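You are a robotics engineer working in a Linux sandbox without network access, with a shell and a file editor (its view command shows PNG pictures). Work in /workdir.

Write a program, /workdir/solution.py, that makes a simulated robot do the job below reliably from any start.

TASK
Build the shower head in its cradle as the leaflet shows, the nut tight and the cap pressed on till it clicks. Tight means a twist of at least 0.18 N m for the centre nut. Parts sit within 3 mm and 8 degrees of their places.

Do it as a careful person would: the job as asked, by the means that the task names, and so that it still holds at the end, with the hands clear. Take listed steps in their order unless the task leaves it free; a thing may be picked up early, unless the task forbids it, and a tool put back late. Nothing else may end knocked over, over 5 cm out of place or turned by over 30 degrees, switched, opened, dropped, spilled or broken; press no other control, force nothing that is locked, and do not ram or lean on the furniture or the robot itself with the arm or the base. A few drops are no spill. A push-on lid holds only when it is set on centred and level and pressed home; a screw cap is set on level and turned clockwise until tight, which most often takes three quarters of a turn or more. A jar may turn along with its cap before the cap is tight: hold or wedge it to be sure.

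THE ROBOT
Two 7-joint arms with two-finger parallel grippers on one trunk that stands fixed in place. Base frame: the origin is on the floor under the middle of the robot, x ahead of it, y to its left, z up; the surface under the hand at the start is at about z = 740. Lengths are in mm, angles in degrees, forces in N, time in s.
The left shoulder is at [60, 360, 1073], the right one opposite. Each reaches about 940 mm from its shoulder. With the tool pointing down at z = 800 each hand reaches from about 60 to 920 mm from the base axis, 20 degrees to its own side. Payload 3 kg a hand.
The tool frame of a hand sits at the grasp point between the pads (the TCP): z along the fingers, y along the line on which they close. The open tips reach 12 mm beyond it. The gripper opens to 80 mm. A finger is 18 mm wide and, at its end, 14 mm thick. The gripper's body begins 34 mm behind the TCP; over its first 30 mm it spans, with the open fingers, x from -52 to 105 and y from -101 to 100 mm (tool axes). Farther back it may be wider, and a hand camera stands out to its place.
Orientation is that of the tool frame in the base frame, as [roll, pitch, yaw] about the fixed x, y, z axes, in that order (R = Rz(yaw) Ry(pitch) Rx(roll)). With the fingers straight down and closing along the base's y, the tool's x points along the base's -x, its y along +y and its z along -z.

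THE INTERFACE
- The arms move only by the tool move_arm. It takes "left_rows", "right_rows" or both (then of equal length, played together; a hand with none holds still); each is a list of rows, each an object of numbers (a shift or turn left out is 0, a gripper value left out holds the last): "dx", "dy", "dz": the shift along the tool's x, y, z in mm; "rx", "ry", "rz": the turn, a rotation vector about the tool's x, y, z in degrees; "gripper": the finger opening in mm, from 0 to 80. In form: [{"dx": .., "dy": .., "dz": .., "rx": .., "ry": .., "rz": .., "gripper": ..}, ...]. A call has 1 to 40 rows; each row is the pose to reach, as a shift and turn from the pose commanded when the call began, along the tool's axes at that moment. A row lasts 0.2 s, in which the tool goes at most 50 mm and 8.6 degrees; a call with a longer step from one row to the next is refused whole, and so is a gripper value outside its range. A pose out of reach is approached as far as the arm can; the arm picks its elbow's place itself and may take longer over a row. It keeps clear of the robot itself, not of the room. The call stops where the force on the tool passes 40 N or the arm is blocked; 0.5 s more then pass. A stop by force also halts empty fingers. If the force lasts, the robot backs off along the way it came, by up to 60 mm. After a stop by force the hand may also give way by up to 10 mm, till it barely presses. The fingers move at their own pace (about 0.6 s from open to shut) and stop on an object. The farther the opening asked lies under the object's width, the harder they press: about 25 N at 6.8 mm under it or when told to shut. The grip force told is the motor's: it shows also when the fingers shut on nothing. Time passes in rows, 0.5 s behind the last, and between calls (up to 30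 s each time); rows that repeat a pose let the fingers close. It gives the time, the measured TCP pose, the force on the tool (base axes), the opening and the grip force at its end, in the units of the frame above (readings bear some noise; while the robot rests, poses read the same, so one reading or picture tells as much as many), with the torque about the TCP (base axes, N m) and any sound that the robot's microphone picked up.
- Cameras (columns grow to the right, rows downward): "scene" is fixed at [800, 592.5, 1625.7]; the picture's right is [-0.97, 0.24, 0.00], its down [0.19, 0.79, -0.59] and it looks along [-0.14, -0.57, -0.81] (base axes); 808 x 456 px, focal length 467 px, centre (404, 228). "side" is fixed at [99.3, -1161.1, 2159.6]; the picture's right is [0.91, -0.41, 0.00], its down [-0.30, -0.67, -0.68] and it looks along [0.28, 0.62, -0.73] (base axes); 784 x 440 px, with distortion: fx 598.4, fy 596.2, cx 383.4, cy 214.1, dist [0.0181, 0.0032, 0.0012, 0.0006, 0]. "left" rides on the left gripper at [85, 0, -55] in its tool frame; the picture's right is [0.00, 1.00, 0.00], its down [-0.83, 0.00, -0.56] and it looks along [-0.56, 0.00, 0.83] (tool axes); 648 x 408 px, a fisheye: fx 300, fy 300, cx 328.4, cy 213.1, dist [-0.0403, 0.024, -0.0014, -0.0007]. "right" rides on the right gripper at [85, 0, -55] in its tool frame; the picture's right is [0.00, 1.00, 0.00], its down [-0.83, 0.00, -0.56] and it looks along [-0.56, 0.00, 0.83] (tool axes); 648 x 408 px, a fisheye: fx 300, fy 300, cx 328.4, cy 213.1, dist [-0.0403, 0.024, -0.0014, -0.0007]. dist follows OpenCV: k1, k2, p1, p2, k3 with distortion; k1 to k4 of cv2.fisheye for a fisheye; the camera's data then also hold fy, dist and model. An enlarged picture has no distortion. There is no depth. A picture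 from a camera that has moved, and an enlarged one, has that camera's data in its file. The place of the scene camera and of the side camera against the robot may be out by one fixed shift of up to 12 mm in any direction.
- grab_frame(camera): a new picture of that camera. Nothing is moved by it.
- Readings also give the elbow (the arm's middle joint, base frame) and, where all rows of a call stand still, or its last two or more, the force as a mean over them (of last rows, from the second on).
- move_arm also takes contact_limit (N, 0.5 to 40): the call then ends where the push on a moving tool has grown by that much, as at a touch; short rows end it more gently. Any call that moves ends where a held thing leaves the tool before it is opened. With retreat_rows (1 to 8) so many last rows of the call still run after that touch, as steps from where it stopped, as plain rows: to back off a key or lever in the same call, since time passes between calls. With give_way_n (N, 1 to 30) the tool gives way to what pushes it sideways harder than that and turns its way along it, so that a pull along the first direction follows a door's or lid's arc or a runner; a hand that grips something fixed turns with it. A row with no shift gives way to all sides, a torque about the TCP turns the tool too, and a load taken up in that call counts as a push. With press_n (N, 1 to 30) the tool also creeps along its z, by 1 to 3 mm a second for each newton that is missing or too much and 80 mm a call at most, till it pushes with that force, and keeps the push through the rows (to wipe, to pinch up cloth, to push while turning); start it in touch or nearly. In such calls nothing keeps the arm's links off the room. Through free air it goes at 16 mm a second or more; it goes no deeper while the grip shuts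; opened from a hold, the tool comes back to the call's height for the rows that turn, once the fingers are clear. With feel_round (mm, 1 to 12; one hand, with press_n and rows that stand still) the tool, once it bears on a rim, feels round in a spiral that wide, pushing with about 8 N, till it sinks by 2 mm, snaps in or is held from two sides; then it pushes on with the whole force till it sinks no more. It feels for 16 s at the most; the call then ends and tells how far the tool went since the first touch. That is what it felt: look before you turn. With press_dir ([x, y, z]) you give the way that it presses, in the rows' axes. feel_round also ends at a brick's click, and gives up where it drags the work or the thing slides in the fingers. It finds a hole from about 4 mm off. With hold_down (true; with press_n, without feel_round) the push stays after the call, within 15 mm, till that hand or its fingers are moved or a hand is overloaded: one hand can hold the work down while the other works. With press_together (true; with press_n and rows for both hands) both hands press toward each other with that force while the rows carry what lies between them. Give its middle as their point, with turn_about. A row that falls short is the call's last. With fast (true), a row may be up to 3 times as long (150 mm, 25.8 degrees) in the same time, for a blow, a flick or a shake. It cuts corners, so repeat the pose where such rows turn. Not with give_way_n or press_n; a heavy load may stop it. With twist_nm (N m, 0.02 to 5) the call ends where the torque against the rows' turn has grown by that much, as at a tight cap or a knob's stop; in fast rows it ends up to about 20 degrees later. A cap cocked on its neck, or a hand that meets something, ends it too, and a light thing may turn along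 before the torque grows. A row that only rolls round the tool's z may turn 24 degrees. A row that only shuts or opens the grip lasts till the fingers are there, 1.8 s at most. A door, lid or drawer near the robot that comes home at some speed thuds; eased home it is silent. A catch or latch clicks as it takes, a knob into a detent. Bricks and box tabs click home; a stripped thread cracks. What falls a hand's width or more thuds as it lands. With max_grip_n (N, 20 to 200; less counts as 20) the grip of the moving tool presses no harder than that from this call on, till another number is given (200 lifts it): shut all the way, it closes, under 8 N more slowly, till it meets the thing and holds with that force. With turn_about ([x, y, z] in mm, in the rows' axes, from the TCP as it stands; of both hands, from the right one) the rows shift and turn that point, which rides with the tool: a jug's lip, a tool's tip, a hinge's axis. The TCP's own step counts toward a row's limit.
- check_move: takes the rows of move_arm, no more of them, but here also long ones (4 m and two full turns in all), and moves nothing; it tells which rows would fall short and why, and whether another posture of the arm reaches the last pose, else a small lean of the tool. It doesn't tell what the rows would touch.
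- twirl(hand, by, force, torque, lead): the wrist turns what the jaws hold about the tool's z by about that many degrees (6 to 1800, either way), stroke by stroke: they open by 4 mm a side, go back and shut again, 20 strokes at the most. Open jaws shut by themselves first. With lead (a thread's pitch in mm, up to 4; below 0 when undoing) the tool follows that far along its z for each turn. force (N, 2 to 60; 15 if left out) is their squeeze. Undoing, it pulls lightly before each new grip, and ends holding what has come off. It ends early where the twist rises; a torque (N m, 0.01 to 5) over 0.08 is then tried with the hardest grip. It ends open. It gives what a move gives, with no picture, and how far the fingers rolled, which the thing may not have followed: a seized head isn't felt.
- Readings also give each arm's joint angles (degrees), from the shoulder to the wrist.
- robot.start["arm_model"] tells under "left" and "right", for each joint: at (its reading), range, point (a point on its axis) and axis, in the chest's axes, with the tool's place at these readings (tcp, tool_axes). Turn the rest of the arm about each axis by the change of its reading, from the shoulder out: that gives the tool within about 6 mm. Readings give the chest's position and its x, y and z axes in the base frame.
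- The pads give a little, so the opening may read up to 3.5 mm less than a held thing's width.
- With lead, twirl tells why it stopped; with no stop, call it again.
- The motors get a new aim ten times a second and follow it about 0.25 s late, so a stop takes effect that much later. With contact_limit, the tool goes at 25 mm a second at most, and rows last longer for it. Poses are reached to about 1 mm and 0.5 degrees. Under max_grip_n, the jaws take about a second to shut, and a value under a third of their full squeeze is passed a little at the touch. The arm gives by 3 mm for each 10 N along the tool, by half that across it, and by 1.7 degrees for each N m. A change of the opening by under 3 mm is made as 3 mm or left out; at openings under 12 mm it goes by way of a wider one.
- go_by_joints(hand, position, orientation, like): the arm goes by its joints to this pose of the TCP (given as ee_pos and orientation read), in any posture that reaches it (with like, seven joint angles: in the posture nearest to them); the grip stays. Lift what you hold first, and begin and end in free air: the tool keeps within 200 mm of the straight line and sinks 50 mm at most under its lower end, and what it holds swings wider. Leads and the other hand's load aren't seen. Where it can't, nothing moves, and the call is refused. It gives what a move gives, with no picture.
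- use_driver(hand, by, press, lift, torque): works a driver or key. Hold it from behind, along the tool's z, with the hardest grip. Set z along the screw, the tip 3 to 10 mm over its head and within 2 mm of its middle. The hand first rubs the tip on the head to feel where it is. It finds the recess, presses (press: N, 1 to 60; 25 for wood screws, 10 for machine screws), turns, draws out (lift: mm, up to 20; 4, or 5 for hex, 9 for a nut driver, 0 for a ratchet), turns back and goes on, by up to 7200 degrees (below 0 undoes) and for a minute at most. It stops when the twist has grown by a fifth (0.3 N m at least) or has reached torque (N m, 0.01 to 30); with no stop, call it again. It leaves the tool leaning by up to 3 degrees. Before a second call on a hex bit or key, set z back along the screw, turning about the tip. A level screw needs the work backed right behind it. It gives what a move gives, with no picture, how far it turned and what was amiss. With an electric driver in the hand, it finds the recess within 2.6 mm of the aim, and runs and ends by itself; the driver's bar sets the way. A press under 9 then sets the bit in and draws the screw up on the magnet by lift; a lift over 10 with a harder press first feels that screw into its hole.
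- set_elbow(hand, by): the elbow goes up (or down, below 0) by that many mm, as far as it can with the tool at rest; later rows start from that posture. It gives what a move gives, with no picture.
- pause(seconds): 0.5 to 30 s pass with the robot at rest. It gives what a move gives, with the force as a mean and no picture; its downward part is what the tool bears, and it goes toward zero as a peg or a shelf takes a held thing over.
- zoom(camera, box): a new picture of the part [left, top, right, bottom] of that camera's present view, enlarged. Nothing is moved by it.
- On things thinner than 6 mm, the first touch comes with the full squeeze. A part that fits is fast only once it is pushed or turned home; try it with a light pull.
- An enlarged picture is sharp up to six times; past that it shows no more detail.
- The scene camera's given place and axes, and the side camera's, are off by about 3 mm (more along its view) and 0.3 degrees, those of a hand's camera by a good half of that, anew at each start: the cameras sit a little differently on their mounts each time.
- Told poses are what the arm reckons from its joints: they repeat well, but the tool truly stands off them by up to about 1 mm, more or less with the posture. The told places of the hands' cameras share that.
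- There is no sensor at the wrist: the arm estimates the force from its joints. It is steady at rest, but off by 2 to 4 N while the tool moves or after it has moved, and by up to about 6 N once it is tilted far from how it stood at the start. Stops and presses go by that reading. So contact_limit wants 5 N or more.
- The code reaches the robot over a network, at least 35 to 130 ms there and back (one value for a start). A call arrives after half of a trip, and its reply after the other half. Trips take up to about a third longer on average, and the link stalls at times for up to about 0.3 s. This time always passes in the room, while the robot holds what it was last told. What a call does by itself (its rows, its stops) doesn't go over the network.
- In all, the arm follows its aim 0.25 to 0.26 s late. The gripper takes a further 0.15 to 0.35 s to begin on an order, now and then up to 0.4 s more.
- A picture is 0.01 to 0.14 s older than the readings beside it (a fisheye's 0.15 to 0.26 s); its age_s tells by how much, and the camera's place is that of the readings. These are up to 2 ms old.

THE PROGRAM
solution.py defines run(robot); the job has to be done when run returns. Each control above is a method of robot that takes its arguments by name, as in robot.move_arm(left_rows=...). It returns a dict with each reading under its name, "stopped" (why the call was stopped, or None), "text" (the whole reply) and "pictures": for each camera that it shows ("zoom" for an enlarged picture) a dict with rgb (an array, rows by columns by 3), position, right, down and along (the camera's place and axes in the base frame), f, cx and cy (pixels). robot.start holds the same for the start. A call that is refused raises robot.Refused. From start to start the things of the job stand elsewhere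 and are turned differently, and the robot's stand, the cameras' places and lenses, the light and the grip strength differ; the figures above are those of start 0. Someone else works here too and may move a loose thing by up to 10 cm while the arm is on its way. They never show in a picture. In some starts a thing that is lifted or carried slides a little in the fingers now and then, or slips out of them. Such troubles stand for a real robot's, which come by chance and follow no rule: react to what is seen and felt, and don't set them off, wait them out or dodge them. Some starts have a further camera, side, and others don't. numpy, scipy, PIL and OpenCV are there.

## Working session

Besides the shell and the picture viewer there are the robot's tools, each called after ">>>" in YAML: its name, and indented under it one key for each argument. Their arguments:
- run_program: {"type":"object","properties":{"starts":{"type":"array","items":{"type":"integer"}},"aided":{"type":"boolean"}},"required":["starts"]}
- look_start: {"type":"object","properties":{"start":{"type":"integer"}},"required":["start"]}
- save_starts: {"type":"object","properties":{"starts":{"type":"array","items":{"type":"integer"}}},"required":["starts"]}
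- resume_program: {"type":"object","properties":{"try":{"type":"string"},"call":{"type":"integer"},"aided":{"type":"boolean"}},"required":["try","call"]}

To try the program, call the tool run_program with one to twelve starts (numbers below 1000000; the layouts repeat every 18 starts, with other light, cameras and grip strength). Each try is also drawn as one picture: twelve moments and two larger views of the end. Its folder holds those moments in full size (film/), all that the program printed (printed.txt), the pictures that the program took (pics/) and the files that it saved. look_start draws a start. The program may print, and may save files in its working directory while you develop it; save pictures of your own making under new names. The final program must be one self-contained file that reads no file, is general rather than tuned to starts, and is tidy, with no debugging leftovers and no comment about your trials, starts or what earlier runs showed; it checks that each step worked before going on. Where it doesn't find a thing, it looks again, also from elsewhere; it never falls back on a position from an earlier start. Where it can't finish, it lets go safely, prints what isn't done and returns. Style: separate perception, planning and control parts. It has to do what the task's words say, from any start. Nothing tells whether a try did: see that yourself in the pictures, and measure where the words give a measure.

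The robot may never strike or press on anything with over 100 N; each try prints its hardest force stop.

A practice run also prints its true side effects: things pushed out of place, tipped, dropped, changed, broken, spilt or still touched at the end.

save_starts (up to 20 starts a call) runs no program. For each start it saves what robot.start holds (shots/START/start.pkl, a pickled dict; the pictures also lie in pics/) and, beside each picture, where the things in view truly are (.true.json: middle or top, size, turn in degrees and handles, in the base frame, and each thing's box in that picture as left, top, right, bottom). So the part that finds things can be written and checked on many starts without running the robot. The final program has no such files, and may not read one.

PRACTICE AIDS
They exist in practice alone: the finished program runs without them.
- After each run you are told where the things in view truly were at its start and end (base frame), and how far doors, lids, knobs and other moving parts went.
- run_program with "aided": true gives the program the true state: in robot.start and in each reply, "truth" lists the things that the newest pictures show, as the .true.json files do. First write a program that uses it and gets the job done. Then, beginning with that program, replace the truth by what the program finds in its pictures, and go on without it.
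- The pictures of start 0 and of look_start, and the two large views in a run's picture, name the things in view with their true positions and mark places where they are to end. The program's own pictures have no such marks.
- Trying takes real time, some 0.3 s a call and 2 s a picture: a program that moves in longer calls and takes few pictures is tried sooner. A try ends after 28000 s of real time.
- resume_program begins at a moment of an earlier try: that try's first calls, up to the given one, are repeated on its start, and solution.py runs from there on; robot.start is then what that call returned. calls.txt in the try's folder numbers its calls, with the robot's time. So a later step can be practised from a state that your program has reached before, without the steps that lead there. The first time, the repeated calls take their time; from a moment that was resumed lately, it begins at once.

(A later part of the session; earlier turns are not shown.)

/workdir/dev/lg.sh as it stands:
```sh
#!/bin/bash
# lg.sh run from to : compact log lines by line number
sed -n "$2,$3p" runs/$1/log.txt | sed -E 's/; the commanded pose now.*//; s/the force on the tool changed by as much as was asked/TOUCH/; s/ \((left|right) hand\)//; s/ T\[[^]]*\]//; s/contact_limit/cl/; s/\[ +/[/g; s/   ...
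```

```bash
cd /workdir; cat dev/src/30_fit.py dev/src/35_calib.py; grep -n "press_cap" -A40 runs/020_start12/log.txt | sed -E 's/; the commanded pose now.*//; s/ T\[[^]]*\]//' | cut -c1-260 | head -70
```

```text
# ---------------------------------------------------------------- perception

class View:
    """A picture with the pose and the lens of its camera."""

    def __init__(self, picture, frame):
        self.rgb = np.asarray(picture["rgb"])
        self.frame = frame
        self.eye = frame[:3, 3]
        self.focal = np.array([picture["f"], picture.get("fy", picture["f"])], float)
        self.centre = np.array([picture["cx"], picture["cy"]], float)
        self.model = picture.get("model")
        self.distortion = picture.get("dist")
        self.size = np.array(self.rgb.shape[1::-1])
        self._gradients = {}

    def project(self, points):
        local = (np.asarray(points, float) - self.eye) @ self.frame[:3, :3]
        depth = local[..., 2:]
        if self.model == "fisheye":
            radius = np.maximum(np.linalg.norm(local[..., :2], axis=-1, keepdims=True), 1e-9)
            angle = np.arctan2(radius, depth)
            bent = angle * np.polyval([*self.distortion[3::-1], 1.0], angle ** 2)
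            plane = local[..., :2] * bent / radius
        else:
            plane = local[..., :2] / np.maximum(depth, 1e-3)
        return plane * self.focal + self.centre

    def contains(self, pixels, margin=3):
        return np.all((pixels > margin) & (pixels < self.size - 1 - margin), axis=-1)

    def scale(self, point):
        """Pixels per mm at a point."""
        return self.focal[0] / max(np.linalg.norm(point - self.eye), 1.0)

    def edge_strength(self, pixels, normals, blur):
        """Contrast across the normals, less the contrast along the edge."""
        blur = round(blur, 1)
        if blur not in self._gradients:
            smooth = cv2.GaussianBlur(np.sqrt(self.rgb.astype(np.float32) / 255 + 0.02), (0, 0), blur)
            self._gradients[blur] = [cv2.Sobel(smooth, -1, *axis) * (blur / 8)
                                     for axis in ((1, 0), (0, 1))]
        gx, gy = (sample(image, pixels) for image in self._gradients[blur])
        nx, ny = normals[..., :1], normals[..., 1:]
        across = np.linalg.norm(gx * nx + gy * ny, axis=-1)
        along = np.linalg.norm(gx * ny - gy * nx, axis=-1)
        return np.maximum(across - 1.5 * along, 0.0)


def sample(image, pixels):
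    """Interpolated values of an image at an array of pixel places of any shape."""
    flat = np.asarray(pixels, np.float32).reshape(-1, 2)
    count, width = len(flat), 1024
    flat = np.pad(flat, ((0, -count % width + width), (0, 0))).reshape(-1, width, 2)
    values = cv2.remap(image, flat, None, cv2.INTER_LINEAR)
    return values.reshape(-1, *image.shape[2:])[:count].reshape(*pixels.shape[:-1], *image.shape[2:])


def visible_outline(view, thing, blockers):
    """The edge points and tangents of a thing that nothing hides, in its own frame."""
    points, tangents = thing.model.outline(apply(inverse(thing.pose), view.eye))
    places = apply(thing.pose, points)
    seen = view.contains(view.project(places), margin=6)
    rays = view.eye - places[seen]
    rays /= np.linalg.norm(rays, axis=1, keepdims=True)
    steps = np.concatenate([np.arange(0.8, 20, 0.8), np.arange(20, 170, 1.6)])
    steps = steps[steps < np.linalg.norm(view.eye - thing.middle) - 10]
    paths = places[seen, None] + steps[:, None] * rays[:, None]
    hidden = np.zeros(len(paths), bool)
    for blocker in [thing, *blockers]:
        hidden |= blocker.encloses(paths).any(axis=1)
    seen[seen] = ~hidden
    return points[seen], tangents[seen]


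@dataclass
class Fit:
    pose: np.ndarray
    support: float      # share of the visible outline that lies on edges of the picture
    count: int          # number of visible outline points


class EdgeFit:
    """Finds the pose of a thing by laying its outline on the edges of a picture.

    `spread` is the doubt about the guess: shifts along and turns about `axes`.
    """
    BLURS = np.array([1.0, 1.5, 2.3, 3.5, 5.5, 8.0])
    FAINT = 0.004       # weakest contrast that counts as an edge

    def __init__(self, view, thing, spread, blockers=(), axes=np.eye(3)):
        self.view, self.thing, self.blockers, self.axes = view, thing, blockers, axes
        self.spread = np.maximum(np.array(spread, float), 1e-3)
        self.scale = view.scale(thing.middle)

    def solve(self):
        change = np.zeros(6)
        for improve in (self._search, self._polish):
            moved = Thing(self.thing.model, self._poses(change[None])[0])
            self.points, self.tangents = visible_outline(self.view, moved, self.blockers)
            if len(self.points) < 15:
                return Fit(self.thing.pose, 0.0, 0)
            change = improve(change)
        tolerance = max(1.3, 0.22 * self.scale)
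        offsets, strengths, _ = self._nearest_edges(change, 2.5 * tolerance)
        support = np.mean((np.abs(offsets) < tolerance) & (strengths > self.FAINT))
        return Fit(self._poses(change[None])[0], float(support), len(self.points))

    def _poses(self, changes):
        changes = changes * self.spread
        turns = turn(changes[:, 3:] @ self.axes.T)
        middle, guess = self.thing.middle, self.thing.pose
        poses = np.tile(np.eye(4), (len(changes), 1, 1))
        poses[:, :3, :3] = turns @ guess[:3, :3]
        poses[:, :3, 3] = middle + changes[:, :3] @ self.axes.T + turns @ (guess[:3, 3] - middle)
        return poses

    def _pixels(self, changes, points):
        return self.view.project(apply_each(self._poses(changes), points))

    def _normals(self, change):
        along = (self._pixels(change[None], self.points + 0.05 * self.tangents)
                 - self._pixels(change[None], self.points))[0]
        along /= np.linalg.norm(along, axis=1, keepdims=True) + 1e-12
        return along[:, ::-1] * [1, -1]

    def _search(self, mean):
        """Cross-entropy search, from a blurred picture to a sharp one."""
        random = np.random.default_rng(0)
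        covariance = np.eye(6)
        chosen = slice(None, None, max(1, len(self.points) // 220))
        for stage in range(14):
            changes = random.multivariate_normal(mean, covariance, 900 if stage == 0 else 260)
            changes[0] = mean
            pixels, normals = self._pixels(changes, self.points[chosen]), self._normals(mean)[chosen]
            scatter = np.sqrt(np.mean(np.sum((pixels - pixels[0]) * normals, axis=-1) ** 2))
            if scatter < 0.6:
                break
            blur = self.BLURS[np.abs(self.BLURS - scatter / 3.5).argmin()]
            strength = self.view.edge_strength(pixels, normals, blur)
            scores = np.mean(strength / (strength + 0.02), axis=1) - 0.002 * np.sum(changes ** 2, axis=1)
            best = changes[np.argsort(-scores)[:24]]
            weights = np.log(25 / np.arange(1, 25))
            mean = np.average(best, axis=0, weights=weights)
            covariance = 0.8 * np.cov(best.T, aweights=weights) + 0.2 * covariance
        return mean

    def _nearest_edges(self, change, reach):
        pixels, normals = self._pixels(change[None], self.points)[0], self._normals(change)
        steps = np.linspace(-reach, reach, 2 * int(4 * reach) + 1)
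        strength = self.view.edge_strength(pixels[:, None] + steps[:, None] * normals[:, None],
                                           normals[:, None], 1.0)
        strength = ndimage.gaussian_filter1d(strength, 1.5, axis=1, mode="nearest")
        peaks = np.zeros_like(strength)
        inner = strength[:, 1:-1]
        peaks[:, 1:-1] = inner * ((inner >= strength[:, :-2]) & (inner > strength[:, 2:]))
        best = np.argmax(peaks * np.exp(-2 * (steps / reach) ** 2), axis=1)
        return steps[best], peaks[np.arange(len(best)), best], normals

    def _polish(self, change):
        """Gauss-Newton steps toward the nearest edges."""
        noise = max(0.7, 0.1 * self.scale)
        for reach in noise * np.array([5, 4, 3, 3, 3]):
            offsets, strengths, normals = self._nearest_edges(change, reach)
            pixels = self._pixels(np.vstack([change, change + 1e-3 * np.eye(6)]), self.points)
            slopes = np.sum((pixels[1:] - pixels[0]) * normals, axis=-1).T / 1e-3
            weights = strengths ** 2 / (strengths ** 2 + (2 * self.FAINT) ** 2)
            weights = weights / (noise ** 2 + offsets ** 2) * min(1.0, 40 / len(offsets))
            change = change + np.linalg.solve(slopes.T @ (weights[:, None] * slopes) + np.eye(6),
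                                              slopes.T @ (weights * offsets) - change)
        return change


def best_fit(view, thing, spreads, blockers=(), axes=np.eye(3)):
    """Tries ever wider doubts about a guess until the outline fits well."""
    best = None
    for spread in spreads:
        fit = EdgeFit(view, thing, spread, blockers, axes).solve()
        if best is None or fit.support > best.support + 0.06:
            best = fit
        if best.support > 0.8:
            break
    return best


def camera_frame(picture):
    axes = np.array([picture["right"], picture["down"], picture["along"]], float).T
    return pose(picture["position"], Rotation.from_matrix(axes).as_matrix())


def calibrate(mount, sightings):
    """Corrects the told camera mount from sightings of the housing.

    A sighting is the tool's pose and the housing's pose in the camera's frame.
    Gives the mount and the housing's pose.
    """
    marks = np.outer([RIM - 10, POST_TOP], UP)

    def corrected(values):
        return mount @ pose(values[:3], turn(values[3:6]))

    def mismatch(values):
        return np.concatenate([apply(tool @ corrected(values) @ seen, marks) - (values[6:] + marks)
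                               for tool, seen in sightings]).ravel()

    def residuals(values):
        return np.concatenate([mismatch(values) / 0.3, values[:3] / 4.0, values[3:6] / 0.2])

    tool, seen = sightings[0]
    values = least_squares(residuals, [*np.zeros(6), *(tool @ mount @ seen)[:3, 3]], loss="soft_l1").x
    return corrected(values), pose(values[6:])
1323:>> press_cap   [call 611]
1324-#612 t=1087.2 L  n=9 g=0.0  -> [749.8, 0.1, 876.4] [-179.7, 0.0, 107.1] F[0.7, 0.3, -0.8] w=0.0 gf=32.3 
1325-   TRUE #613 white strainer [750.0, -1.0, 793.0] yaw -78.0 tilt 0
1326-   TRUE #613 flow limiter [750.0, -1.0, 802.0] yaw -131.0 tilt 0
1327-   TRUE #613 rubber seal [750.0, -1.0, 804.0] yaw 159.0 tilt 0
1328-   TRUE #613 pod carrier [750.0, -1.0, 814.0] yaw -88.0 tilt 0
1329-   TRUE #613 rain pod [704.0, -2.0, 821.0] yaw 177.0 tilt 0
1330-   TRUE #613 mist pod [728.0, -41.0, 821.0] yaw 146.0 tilt 0
1331-   TRUE #613 pulse turbine [751.0, -1.0, 816.0] yaw -90.0 tilt 0
1332-#613 t=1090.9 L  n=16 g= {'contact_limit': 32} -> [750.9, -0.0, 864.2] [179.8, -0.2, 107.1] F[1.0, 0.2, 3.4] w=0.0 gf=32.5 stopped in row 16 (left hand): the force on the tool changed by as much as was asked
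1333-#614 t=1092.0 L  n=3 g=  -> [749.1, -0.4, 889.0] [179.7, -0.2, 107.1] F[1.1, -1.0, -1.4] w=0.0 gf=32.8 
1334-#615 t=1094.1 L  n=7 g=0.0  -> [749.8, -0.1, 876.6] [-179.6, 0.1, 107.1] F[0.8, 1.5, -1.8] w=0.0 gf=32.1 
1335-#616 t=1098.1 L  n=17 g= {'contact_limit': 38} -> [749.8, -0.3, 864.0] [179.7, 0.4, 107.2] F[-9.4, 3.9, 25.4] w=0.0 gf=31.7 
1336-#617 t=1099.3 L  n=3 g=  -> [748.7, -1.2, 872.1] [-179.8, -0.5, 107.2] F[1.1, 0.0, -2.6] w=0.0 gf=32.2 
1337:!! TROUBLE in press_cap: the cap didn't click
1338->> clear_hands   [call 617]
1339->> let_go   [call 617]
1340-#618 t=1100.4 L  n=2 g=  -> [748.7, -0.6, 900.0] [-179.9, -0.4, 107.2] F[0.7, -1.4, -1.6] w=0.0 gf=32.5 
1341-#619 t=1104.9 L  n=16 g=  -> [401.3, 401.2, 1019.2] [180.0, -0.2, 179.9] F[1.3, 0.5, -0.3] w=0.0 gf=32.3 
1342:>> press_cap   [call 619]
1343-#620 t=1113.1 L  n=34 g=0.0  -> [749.1, -1.1, 878.9] [179.9, 0.2, 145.6] F[-0.7, 0.3, -1.5] w=0.0 gf=32.5 
1344-   TRUE #621 rain pod [774.0, -40.0, 821.0] yaw 82.0 tilt 0
1345-   TRUE #621 mist pod [796.0, 0.0, 821.0] yaw 126.0 tilt 0
1346-   TRUE #621 rain pod [772.0, 39.0, 821.0] yaw 153.0 tilt 0
1347-   TRUE #621 mist pod [726.0, 38.0, 821.0] yaw -110.0 tilt 0
1348-   TRUE #621 spray face [750.0, -1.0, 825.0] yaw 92.0 tilt 0
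1349-   TRUE #621 centre nut [750.0, -1.0, 841.0] yaw 86.0 tilt 0
1350-   TRUE #621 trim cap [750.0, -1.0, 844.0] yaw 95.0 tilt 0
1351-   TRUE #621 shower housing [750.0, -1.0, 796.0] yaw -88.0 tilt 0
1352-#621 t=1117.3 L  n=18 g= {'contact_limit': 32} -> [749.8, -0.7, 864.2] [180.0, 0.3, 145.3] F[-8.2, 4.1, 25.7] w=0.0 gf=32.2 
1353-#622 t=1118.6 L  n=3 g=  -> [748.8, 0.6, 871.8] [-179.7, -0.3, 145.2] F[1.4, -1.6, 0.0] w=0.0 gf=33.0 
1354-#623 t=1120.6 L  n=7 g=0.0  -> [749.3, -0.6, 876.9] [180.0, 0.2, 145.7] F[1.2, -1.1, -0.4] w=0.0 gf=32.6 
1355-   TRUE #624 shower housing [750.0, -1.0, 795.0] yaw -88.0 tilt 0
1356-#624 t=1124.6 L  n=17 g= {'contact_limit': 38} -> [749.9, -0.9, 864.0] [179.9, 0.2, 145.5] F[-10.8, 4.5, 29.6] w=0.0 gf=32.6 
1357-#625 t=1125.8 L  n=3 g=  -> [749.5, 0.3, 871.4] [180.0, -0.3, 145.5] F[-0.1, 1.8, -1.6] w=0.0 gf=32.4 
1358:!! TROUBLE in press_cap: the cap didn't click
1359->> clear_hands   [call 625]
1360->> let_go   [call 625]
1361-#626 t=1126.8 L  n=2 g=  -> [749.3, 0.0, 900.2] [179.9, -0.2, 145.5] F[1.3, -1.0, -1.5] w=0.0 gf=32.7 
1362-#627 t=1131.3 L  n=16 g=  -> [402.0, 400.7, 1021.5] [179.7, -0.2, 179.7] F[0.2, 0.5, 0.6] w=0.0 gf=32.8 
1363:>> press_cap   [call 627]
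1364-#628 t=1139.5 L  n=34 g=0.0  -> [749.5, -0.2, 878.6] [-179.8, -0.1, 145.8] F[2.0, 0.8, 0.8] w=0.0 gf=32.3 
1365-#629 t=1143.7 L  n=18 g= {'contact_limit': 32} -> [750.9, -0.2, 864.3] [-180.0, 0.2, 145.0] F[-1.8, 2.3, 4.7] w=0.0 gf=32.2 stopped in row 18 (left hand): the force on the tool changed by as much as was asked
1366-#630 t=1144.8 L  n=3 g=  -> [749.2, -0.9, 888.4] [180.0, 0.2, 145.5] F[0.1, -1.7, -0.5] w=0.0 gf=32.7 
1367-#631 t=1146.9 L  n=7 g=0.0  -> [748.9, 0.1, 877.0] [180.0, 0.2, 145.5] F[1.4, -0.7, 1.2] w=0.0 gf=32.4 
1368-   TRUE #632 flow limiter [751.0, -1.0, 802.0] yaw -131.0 tilt 0
1369-   TRUE #632 rubber seal [751.0, -1.0, 804.0] yaw 159.0 tilt 0
1370-   TRUE #632 mist pod [726.0, 37.0, 821.0] yaw -110.0 tilt 0
1371-   TRUE #632 spray face [751.0, -1.0, 825.0] yaw 92.0 tilt 0
1372-   TRUE #632 centre nut [751.0, -1.0, 841.0] yaw 86.0 tilt 0
1373-   TRUE #632 trim cap [751.0, -1.0, 844.0] yaw 94.0 tilt 0
1374-   TRUE #632 shower housing [751.0, -1.0, 796.0] yaw -88.0 tilt 0
1375-#632 t=1150.7 L  n=17 g= {'contact_limit': 38} -> [750.7, 0.1, 864.3] [-179.9, 0.0, 145.1] F[-0.6, 0.8, 3.0] w=0.1 gf=0.1 stops so far: 1, the hardest at 40 N | stopped in row 16 (left hand): the force on the tool passed its limit at 40 N (the readings ar
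1376-#633 t=1151.8 L  n=3 g=  -> [749.4, -0.6, 888.8] [-179.9, 0.0, 145.1] F[2.4, -0.7, -1.5] w=0.0 gf=0.0 stops so far: 1, the hardest at 40 N
1377:!! TROUBLE in press_cap: the cap didn't click
1378->> clear_hands   [call 633]
1379->> let_go   [call 633]
1380-#634 t=1152.8 L  n=1 g=  -> [748.6, -0.3, 900.1] [-179.9, 0.0, 145.1] F[-1.2, -1.8, 0.3] w=0.0 gf=0.0 stops so far: 1, the hardest at 40 N
1381-#635 t=1156.7 L  n=16 g=  -> [398.1, 398.1, 1019.9] [180.0, 0.1, 179.9] F[0.2, 0.4, -1.6] w=0.0 gf=0.2 stops so far: 1, the hardest at 40 N
```

```bash
cd /workdir; grep -n "snap\|heard" runs/020_start*/log.txt | sed -E 's/; the commanded pose now.*//; s/ T\[[^]]*\]//' | cut -c1-300; grep -n "heard" runs/01[789]*/log.txt | sed -E 's/; the commanded pose now[^|]*//; s/ T\[[^]]*\]//' | cut -c1-300
```

```text
runs/020_start1/log.txt:1362:#739 t=1336.0 L  n=17 g= {'contact_limit': 32} -> [650.8, -1.6, 862.9] [179.9, -0.2, 101.5] F[0.0, -0.4, 4.1] w=0.0 gf=25.6 heard: snap | stopped in row 17 (left hand): the force on the tool changed by as much as was asked
runs/020_start10/log.txt:1235:#555 t=985.9 L  n=16 g= {'contact_limit': 32} -> [651.0, -100.2, 863.7] [179.9, 0.3, 95.1] F[-8.1, 7.7, 28.9] w=0.0 gf=20.1 heard: snap
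runs/020_start12/log.txt:1313:#607 t=1077.7 L  n=3 g=48.0  -> [749.1, 0.3, 850.1] [-179.8, 0.0, 108.1] F[1.2, 0.0, -1.4] w=47.5 gf=0.1 heard: snap
runs/017_start0/log.txt:918:#653 t=1101.8 L  n=17 g= {'contact_limit': 32} -> [650.1, -0.4, 863.3] [179.8, 0.0, 98.8] F[0.1, 2.2, 6.0] w=0.0 gf=17.0 heard: snap | stopped in row 17 (left hand): the force on the tool changed by as much as was asked
runs/017_start5/log.txt:812:#550 t=950.8 L  n=16 g= {'contact_limit': 32} -> [650.6, 0.5, 863.3] [179.7, 0.0, 110.2] F[-8.0, 7.2, 31.0] w=0.0 gf=21.1 heard: snap
runs/019_start3/log.txt:866:#591 t=998.3 L  n=17 g= {'contact_limit': 32} -> [650.0, 0.5, 863.6] [179.9, 0.3, 104.4] F[-7.7, 7.1, 25.9] w=0.3 gf=0.9 heard: snap
runs/019_start4/log.txt:906:#631 t=1079.7 R  n=17 g= {'contact_limit': 32} -> [650.1, -99.4, 863.5] [180.0, 0.1, -111.1] F[-0.8, -0.2, 1.6] w=0.0 gf=29.4 heard: snap | stops so far: 2, the hardest at 40 N | stopped in row 16 (right hand): the force on the tool changed by as much as was asked
runs/019_start9/log.txt:761:#496 t=849.3 L  n=17 g= {'contact_limit': 32} -> [651.7, -50.9, 863.3] [180.0, 0.0, 99.4] F[-0.2, 0.1, 4.6] w=0.0 gf=25.7 heard: snap | stopped in row 17 (left hand): the force on the tool changed by as much as was asked
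```

```bash
cd /workdir; dev/lg.sh 020_start12 1290 1324 240; echo; grep -n "trim cap" runs/020_start10/log.txt | tail -5;  dev/lg.sh 020_start10 1215 1240 240; grep -n "trim cap" runs/020_start1/log.txt | tail -5; dev/lg.sh 020_start1 1345 1370 240
```

```text
>> insert trim cap [call 598]
 TRUE #599 trim cap [748.0, 0.0, 870.0] yaw 96.0 tilt 0
#599 t=1070.4 L n=31 g= -> [748.2, 0.6, 876.9] [179.7, 0.2, 108.1] F[0.6, -0.1, -0.8] w=36.5 gf=25.2 
>> measure_load [call 599]
 fit166 #600 trim cap [748.48 0.69 862.27] tilt 0.2 yaw -30.3 sup 0.85 n 131 (moved [-0.5 0.71 0.59])
<< measure_load True
 load [0.16 0.04 14.95] [-0.16 0.38 -0. ]
>> sighted_seat trim cap [call 600]
 fit167 #601 centre nut [749.76 0.48 835.36] tilt 0.1 yaw 0.0 sup 0.94 n 71 (moved [-0.21 0.53 0.23])
<< sighted_seat [749.76 0.48 835.2 ] yaw -0.3
>> lower_onto [749.76 0.48 835.2 ] yaw -30.3 trim cap 2 [call 601]
 TRUE #602 trim cap [750.0, 0.0, 866.0] yaw 96.0 tilt 0
#602 t=1071.5 L n=1 g= -> [749.8, 0.2, 873.8] [179.7, 0.2, 108.1] F[-1.2, -0.2, -1.3] w=36.5 gf=25.5 
 TRUE #603 trim cap [750.0, 0.0, 860.0] yaw 96.0 tilt 1
#603 t=1072.6 L n=3 g= {'cl': 7.0} -> [749.7, 0.3, 867.6] [179.9, 0.7, 108.1] F[1.1, 0.3, 0.5] w=36.5 gf=24.5 
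 TRUE #604 trim cap [750.0, 0.0, 856.0] yaw 96.0 tilt 1
#604 t=1073.6 L n=2 g= {'cl': 7.0} -> [749.6, 0.2, 863.8] [179.9, 0.7, 108.1] F[0.7, 0.2, 1.6] w=36.5 gf=25.3 
 TRUE #605 trim cap [750.0, 0.0, 856.0] yaw 96.0 tilt 0
#605 t=1074.6 L n=2 g= {'cl': 7.0} -> [749.5, 0.1, 863.7] [179.7, 0.2, 108.1] F[0.5, -0.3, 1.1] w=36.5 gf=24.9 
 TRUE #606 trim cap [750.0, 0.0, 844.0] yaw 96.0 tilt 0
#606 t=1076.3 L n=6 g= {'cl': 7.0} -> [749.7, 0.4, 851.3] [179.7, 0.2, 108.1] F[-0.4, 0.6, 2.6] w=36.5 gf=25.4 
<< lower_onto True
 TRUE #607 trim cap [750.0, -1.0, 844.0] yaw 96.0 tilt 0
#607 t=1077.7 L n=3 g=48.0 -> [749.1, 0.3, 850.1] [-179.8, 0.0, 108.1] F[1.2, 0.0, -1.4] w=47.5 gf=0.1 heard: snap
#608 t=1079.1 L n=4 g= -> [749.3, 0.3, 875.1] [-179.8, 0.0, 108.1] F[2.1, -0.7, -0.8] w=47.5 gf=0.0 
>> inspect trim cap [call 608]
#609 t=1082.1 L n=9 g=80.0 -> [742.0, 18.6, 917.0] [179.7, 0.3, 108.1] F[1.0, -1.6, -1.1] w=79.5 gf=0.1 
 fit168 #610 housing [750.04 0.19 740.16] tilt 0.0 yaw 0.0 sup 0.00 n 0 (moved [0. 0. 0.])
 fit169 #610 spray face [749.68 -0.33 815.62] tilt 0.0 yaw 1.8 sup 0.82 n 314 (moved [0.46 0.22 0.46])
 fit170 #611 trim cap [749.54 -0.16 836.9 ] tilt 0.4 yaw -0.3 sup 0.81 n 171 (moved [-0.44 -0.12 -0.06])
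<< inspect trim cap@[749.54 -0.16 836.9 ] tilt 0.4 yaw -0.3
>> is_seated trim cap@[749.54 -0.16 836.9 ] tilt 0.4 yaw -0.3 trim cap [call 611]
<< is_seated True
>> press_cap [call 611]
#612 t=1087.2 L n=9 g=0.0 -> [749.8, 0.1, 876.4] [-179.7, 0.0, 107.1] F[0.7, 0.3, -0.8] w=0.0 gf=32.3 

1217:>> inspect trim cap  [call 550]
1221:   fit147 #553 trim cap [650.1  -99.29 836.85] tilt 0.4 yaw -0.0 sup 0.85 n 171 (moved [-0.07  0.99 -0.09])
1222:<< inspect trim cap@[650.1  -99.29 836.85] tilt 0.4 yaw -0.0
1223:>> is_seated trim cap@[650.1  -99.29 836.85] tilt 0.4 yaw -0.0 trim cap  [call 553]
1233:   TRUE #555 trim cap [651.0, -100.0, 844.0] yaw 99.0 tilt 0
#549 t=974.1 L n=3 g=48.0 -> [650.2, -101.1, 850.7] [179.4, 0.2, 96.6] F[-1.1, 0.3, -0.1] w=48.3 gf=0.1 
#550 t=975.5 L n=4 g= -> [650.0, -100.9, 875.8] [179.4, 0.2, 96.6] F[-1.4, 2.4, -0.9] w=48.3 gf=0.0 
>> inspect trim cap [call 550]
#551 t=978.4 L n=9 g=80.0 -> [649.3, -77.1, 917.5] [-179.9, 0.1, 96.6] F[-0.9, 0.9, -1.1] w=80.0 gf=0.1 
 fit145 #552 housing [650.39 -99.83 740.13] tilt 0.0 yaw 0.0 sup 0.00 n 0 (moved [0. 0. 0.])
 fit146 #552 spray face [650.58 -99.97 815.57] tilt 0.1 yaw -2.0 sup 0.76 n 315 (moved [0.47 -0.01 0.44])
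 fit147 #553 trim cap [650.1 -99.29 836.85] tilt 0.4 yaw -0.0 sup 0.85 n 171 (moved [-0.07 0.99 -0.09])
<< inspect trim cap@[650.1 -99.29 836.85] tilt 0.4 yaw -0.0
>> is_seated trim cap@[650.1 -99.29 836.85] tilt 0.4 yaw -0.0 trim cap [call 553]
<< is_seated True
>> press_cap [call 553]
#554 t=982.1 L n=9 g=0.0 -> [650.1, -99.4, 877.3] [-179.8, 0.1, 95.6] F[-0.4, 1.7, -0.2] w=0.0 gf=20.7 
 TRUE #555 white strainer [650.0, -101.0, 793.0] yaw -14.0 tilt 0
 TRUE #555 pod carrier [651.0, -100.0, 814.0] yaw 88.0 tilt 0
 TRUE #555 rain pod [605.0, -99.0, 821.0] yaw 173.0 tilt 0
 TRUE #555 mist pod [630.0, -60.0, 821.0] yaw -104.0 tilt 0
 TRUE #555 rain pod [675.0, -61.0, 821.0] yaw -169.0 tilt 0
 TRUE #555 centre nut [650.0, -101.0, 841.0] yaw 35.0 tilt 0
 TRUE #555 trim cap [651.0, -100.0, 844.0] yaw 99.0 tilt 0
 TRUE #555 shower housing [650.0, -101.0, 795.0] yaw -92.0 tilt 0
#555 t=985.9 L n=16 g= {'cl': 32} -> [651.0, -100.2, 863.7] [179.9, 0.3, 95.1] F[-8.1, 7.7, 28.9] w=0.0 gf=20.1 heard: snap
 TRUE #556 white strainer [650.0, -101.0, 793.0] yaw -13.0 tilt 0
 TRUE #556 shower housing [650.0, -101.0, 796.0] yaw -92.0 tilt 0
#556 t=987.1 L n=3 g= -> [649.0, -98.5, 873.6] [179.9, -0.5, 95.1] F[0.4, 1.7, 0.3] w=0.0 gf=20.9 
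>> clear_hands [call 556]
>> let_go [call 556]
1351:>> inspect trim cap  [call 734]
1355:   fit245 #737 trim cap [649.97  -0.84 837.39] tilt 0.5 yaw -0.3 sup 0.83 n 172 (moved [-0.11  0.16  0.34])
1356:<< inspect trim cap@[649.97  -0.84 837.39] tilt 0.5 yaw -0.3
1357:>> is_seated trim cap@[649.97  -0.84 837.39] tilt 0.5 yaw -0.3 trim cap  [call 737]
1361:   TRUE #739 trim cap [650.0, -1.0, 843.0] yaw -172.0 tilt 0
 TRUE #732 trim cap [651.0, -1.0, 844.0] yaw -172.0 tilt 1
#732 t=1320.4 L n=6 g= {'cl': 7.0} -> [650.4, -1.9, 852.7] [-179.8, 0.1, 102.8] F[-1.0, -0.7, 2.5] w=37.0 gf=25.2 
<< lower_onto True
 TRUE #733 trim cap [650.0, -1.0, 844.0] yaw -172.0 tilt 0
#733 t=1322.0 L n=3 g=48.0 -> [650.4, -1.9, 851.4] [-179.8, 0.1, 102.8] F[-1.0, -1.5, -0.6] w=48.2 gf=0.0 
#734 t=1323.4 L n=4 g= -> [650.1, -2.1, 876.3] [-179.8, 0.1, 102.8] F[0.2, -1.2, -0.5] w=48.2 gf=0.1 
>> inspect trim cap [call 734]
#735 t=1326.5 L n=9 g=80.0 -> [646.1, 20.1, 912.7] [-179.8, 0.1, 102.8] F[-3.0, -1.4, -1.9] w=79.9 gf=0.1 
 fit243 #736 housing [650.31 -0.56 740.48] tilt 0.0 yaw 0.0 sup 0.54 n 28 (moved [0.69 -0.73 0.22])
 fit244 #736 spray face [650.35 -1.09 816.25] tilt 0.0 yaw -2.4 sup 0.77 n 295 (moved [0.58 -0.23 1. ])
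 fit245 #737 trim cap [649.97 -0.84 837.39] tilt 0.5 yaw -0.3 sup 0.83 n 172 (moved [-0.11 0.16 0.34])
<< inspect trim cap@[649.97 -0.84 837.39] tilt 0.5 yaw -0.3
>> is_seated trim cap@[649.97 -0.84 837.39] tilt 0.5 yaw -0.3 trim cap [call 737]
<< is_seated True
>> press_cap [call 737]
#738 t=1332.0 L n=9 g=0.0 -> [649.5, -1.2, 877.4] [179.6, -0.1, 101.8] F[-0.5, -1.0, -0.5] w=0.0 gf=25.9 
 TRUE #739 trim cap [650.0, -1.0, 843.0] yaw -172.0 tilt 0
#739 t=1336.0 L n=17 g= {'cl': 32} -> [650.8, -1.6, 862.9] [179.9, -0.2, 101.5] F[0.0, -0.4, 4.1] w=0.0 gf=25.6 heard: snap | stopped in row 17: TOUCH
#740 t=1337.2 L n=3 g= -> [649.7, -0.5, 889.4] [179.8, -0.2, 101.5] F[-0.7, -1.4, -1.8] w=0.0 gf=25.9 
>> clear_hands [call 740]
>> let_go [call 740]
#741 t=1338.0 L n=1 g= -> [649.7, -0.8, 900.2] [179.8, -0.2, 101.5] F[-0.9, -0.7, -1.7] w=0.0 gf=26.1 
#742 t=1341.4 L n=14 g= -> [400.0, 400.6, 1018.7] [-179.6, 0.0, 179.6] F[-0.4, -0.8, -0.3] w=0.0 gf=26.0 
```

```bash
cd /workdir; grep -n "^>> \(gather\|rake\|take\|put_aside\|bring_in\|choose\|let_go\)\|TROUBLE\|loose" runs/020_start15/log.txt | cut -c1-330 | head -120
```

```text
82:   loose [('spray fac', 844, -486, 753), ('seal', 634, 95, 749), ('pod carri', 537, 328, 749), ('strainer', 842, -406, 744), ('flow limi', 490, -6, 744), ('rain pod', 672, -262, 750), ('rain pod', 554, -398, 750), ('rain pod', 562, -138, 750), ('mist pod', 822, -128, 750), ('mist pod', 646, -376, 750), ('mist pod', 442, -260,
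83:>> bring_in strainer  [call 57]
84:>> gather   [call 57]
85:>> take grasp(seal@[633.59  95.39 746.6 ] tilt 1.3 yaw 0.0 R yaw 96 lean -0 open 17 cost 10.3)   [call 57]
96:>> rake mist pod@[ 822.   -128.    739.57] tilt 0.0 yaw 0.0 grasp(seal@[634.91  94.36 749.88] tilt 0.2 yaw -0.0 R yaw 96 lean -0 open 17 cost 10.3)  [call 64]
99:!! TROUBLE in rake: the seal slipped out of the right hand
100:!! TROUBLE in gather: the seal slipped out of the right hand
101:>> let_go   [call 65]
138:   loose [('spray fac', 844, -486, 752), ('pod carri', 535, 328, 748), ('seal', 642, 62, 748), ('strainer', 842, -406, 744), ('flow limi', 488, -6, 744), ('rain pod', 672, -262, 750), ('rain pod', 554, -398, 750), ('rain pod', 562, -138, 750), ('mist pod', 822, -128, 750), ('mist pod', 442, -260, 750), ('mist pod', 646, -374
139:>> gather   [call 96]
140:>> take grasp(seal@[642.1   61.95 745.39] tilt 4.6 yaw 0.1 R yaw 54 lean -0 open 17 cost 11.2)   [call 96]
151:>> rake mist pod@[ 822.   -128.    739.57] tilt 0.0 yaw 0.0 grasp(seal@[643.07  61.17 746.83] tilt 5.4 yaw 0.2 R yaw 54 lean -0 open 17 cost 11.2)  [call 103]
154:!! TROUBLE in rake: the seal slipped out of the right hand
155:!! TROUBLE in gather: the seal slipped out of the right hand
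156:>> let_go   [call 104]
193:   loose [('spray fac', 844, -486, 753), ('seal', 645, 63, 746), ('pod carri', 535, 328, 750), ('strainer', 842, -406, 744), ('flow limi', 490, -6, 744), ('rain pod', 554, -398, 750), ('rain pod', 562, -138, 750), ('rain pod', 672, -262, 750), ('mist pod', 822, -128, 750), ('mist pod', 646, -376, 750), ('mist pod', 442, -260
194:>> gather   [call 135]
195:>> take grasp(seal@[645.39  63.11 743.43] tilt 0.8 yaw -0.0 R yaw 66 lean -0 open 17 cost 12.0)   [call 135]
206:>> rake mist pod@[ 822.   -128.    739.57] tilt 0.0 yaw 0.0 grasp(seal@[646.79  61.48 746.83] tilt 5.4 yaw 0.3 R yaw 66 lean -0 open 17 cost 12.0)  [call 142]
223:>> put_aside   [call 149]
266:   loose [('seal', 415, -399, 740), ('spray fac', 845, -486, 754), ('pod carri', 535, 328, 748), ('strainer', 844, -406, 744), ('flow limi', 488, -6, 744), ('rain pod', 554, -398, 750), ('rain pod', 672, -262, 750), ('rain pod', 560, -138, 750), ('mist pod', 834, -230, 750), ('mist pod', 646, -376, 750), ('mist pod', 442, -2
267:>> choose strainer  [call 182]
268:>> take grasp(spray face@[ 844.95 -485.55  743.74] tilt 2.5 yaw -26.5 R yaw 33 lean 4 open 48 cost 1.8)  [call 182]
280:>> put_aside   [call 189]
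325:   loose [('seal', 415, -398, 740), ('spray fac', 570, -541, 750), ('pod carri', 534, 328, 748), ('strainer', 842, -406, 744), ('flow limi', 488, -6, 744), ('rain pod', 554, -398, 750), ('rain pod', 672, -262, 750), ('rain pod', 560, -138, 750), ('mist pod', 834, -230, 750), ('mist pod', 644, -376, 750), ('mist pod', 442, -2
327:>> take grasp(strainer@[ 842.   -406.    739.57] tilt 0.0 yaw 0.0 R yaw 42 lean -0 open 44 cost 1.4)   [call 222]
370:>> bring_in flow limiter  [call 242]
371:>> gather   [call 242]
372:>> choose flow limiter  [call 242]
374:>> take grasp(flow limiter@[488.    -6.   739.57] tilt 0.0 yaw 0.0 R yaw 84 lean -0 open 35 cost 7.2)   [call 242]
418:>> bring_in seal  [call 262]
419:>> gather   [call 262]
420:>> choose seal  [call 262]
451:   loose [('spray fac', 573, -540, 751), ('seal', 414, -397, 742), ('pod carri', 534, 328, 749), ('rain pod', 554, -398, 750), ('rain pod', 562, -138, 750), ('rain pod', 672, -262, 750), ('mist pod', 834, -232, 750), ('mist pod', 646, -376, 750), ('mist pod', 442, -260, 750), ('turbine', 698, -448, 744), ('centre nu', 820, -
453:>> take grasp(seal@[ 414.28 -397.24  739.3 ] tilt 2.2 yaw -0.0 R yaw 60 lean -0 open 17 cost -2.3)   [call 289]
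494:>> bring_in pod carrier  [call 307]
495:>> gather   [call 307]
496:>> choose pod carrier  [call 307]
498:>> take grasp(pod carrier@[533.54 327.56 741.91] tilt 0.0 yaw -25.3 L yaw -49 lean -0 open 34 cost -0.0)   [call 307]
539:>> bring_in rain pod60  [call 326]
540:>> gather   [call 326]
541:>> choose rain pod60  [call 326]
543:>> take grasp(rain pod@[ 554.   -398.    739.57] tilt 0.0 yaw 0.0 R yaw 42 lean -0 open 34 cost -1.2)   [call 326]
549:!! TROUBLE in take: the rain pod isn't where it was seen
550:>> let_go   [call 329]
580:   loose [('spray fac', 573, -540, 751), ('rain pod', 672, -262, 750), ('rain pod', 456, -382, 750), ('rain pod', 560, -138, 750), ('mist pod', 834, -232, 750), ('mist pod', 644, -376, 750), ('mist pod', 442, -260, 750), ('turbine', 698, -448, 744), ('centre nu', 820, -38, 746), ('trim cap', 816, 280, 748)]
581:>> gather   [call 360]
582:>> choose rain pod60  [call 360]
584:>> take grasp(rain pod@[ 456.   -382.    739.57] tilt 0.0 yaw 0.0 R yaw 42 lean -0 open 34 cost -1.9)   [call 360]
627:>> bring_in rain pod180  [call 379]
628:>> gather   [call 379]
629:>> choose rain pod180  [call 379]
631:>> take grasp(rain pod@[ 672.   -262.    739.57] tilt 0.0 yaw 0.0 R yaw 54 lean -0 open 34 cost 2.7)   [call 379]
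673:>> bring_in rain pod300  [call 398]
674:>> gather   [call 398]
675:>> choose rain pod300  [call 398]
677:>> take grasp(rain pod@[ 560.   -138.    739.57] tilt 0.0 yaw 0.0 R yaw 48 lean -0 open 34 cost 4.8)   [call 398]
724:>> bring_in mist pod0  [call 419]
725:>> gather   [call 419]
726:>> choose mist pod0  [call 419]
728:>> take grasp(mist pod@[ 644.   -376.    739.57] tilt 0.0 yaw 0.0 R yaw 42 lean -0 open 34 cost 0.1)   [call 419]
741:!! TROUBLE in insert: the mist pod slipped out of the right hand
742:>> let_go   [call 427]
772:   loose [('spray fac', 573, -540, 750), ('mist pod', 834, -230, 750), ('mist pod', 442, -260, 750), ('mist pod', 646, -374, 750), ('turbine', 698, -446, 744), ('centre nu', 818, -36, 746), ('trim cap', 814, 280, 748)]
773:>> gather   [call 458]
774:>> choose mist pod0  [call 458]
776:>> take grasp(mist pod@[ 646.   -374.    739.57] tilt 0.0 yaw 0.0 R yaw 42 lean -0 open 34 cost 0.1)   [call 458]
821:>> bring_in mist pod120  [call 477]
822:>> gather   [call 477]
823:>> choose mist pod120  [call 477]
825:>> take grasp(mist pod@[ 442.   -260.    739.57] tilt 0.0 yaw 0.0 R yaw 60 lean -0 open 34 cost 0.5)   [call 477]
867:>> bring_in mist pod240  [call 496]
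868:>> gather   [call 496]
869:>> choose mist pod240  [call 496]
871:>> take grasp(mist pod@[ 834.   -230.    739.57] tilt 0.0 yaw 0.0 R yaw 78 lean -0 open 34 cost 5.3)   [call 496]
918:>> bring_in turbine  [call 517]
919:>> gather   [call 517]
920:>> choose turbine  [call 517]
922:>> take grasp(turbine@[ 698.   -446.    739.57] tilt 0.0 yaw 0.0 R yaw 36 lean -0 open 58 cost -0.7)   [call 517]
966:>> bring_in spray face  [call 536]
967:>> gather   [call 536]
968:>> choose spray face  [call 536]
970:>> take grasp(spray face@[ 572.56 -540.03  740.34] tilt 0.1 yaw 0.2 R yaw 0 lean -0 open 48 cost -3.3)   [call 536]
1014:>> bring_in centre nut  [call 556]
1015:>> gather   [call 556]
1016:>> choose centre nut  [call 556]
1033:   loose [('centre nu', 818, -38, 746), ('trim cap', 816, 280, 748)]
1049:   loose [('centre nu', 818, -38, 746), ('trim cap', 816, 280, 748)]
1065:   loose [('centre nu', 818, -36, 746), ('trim cap', 816, 280, 748)]
1081:   loose [('centre nu', 818, -38, 746), ('trim cap', 816, 280, 748)]
1082:!! TROUBLE in choose: the centre nut is nowhere to be reached
1083:!! TROUBLE in bring_in: the centre nut is nowhere to be reached
1085:>> let_go   [call 661]
```

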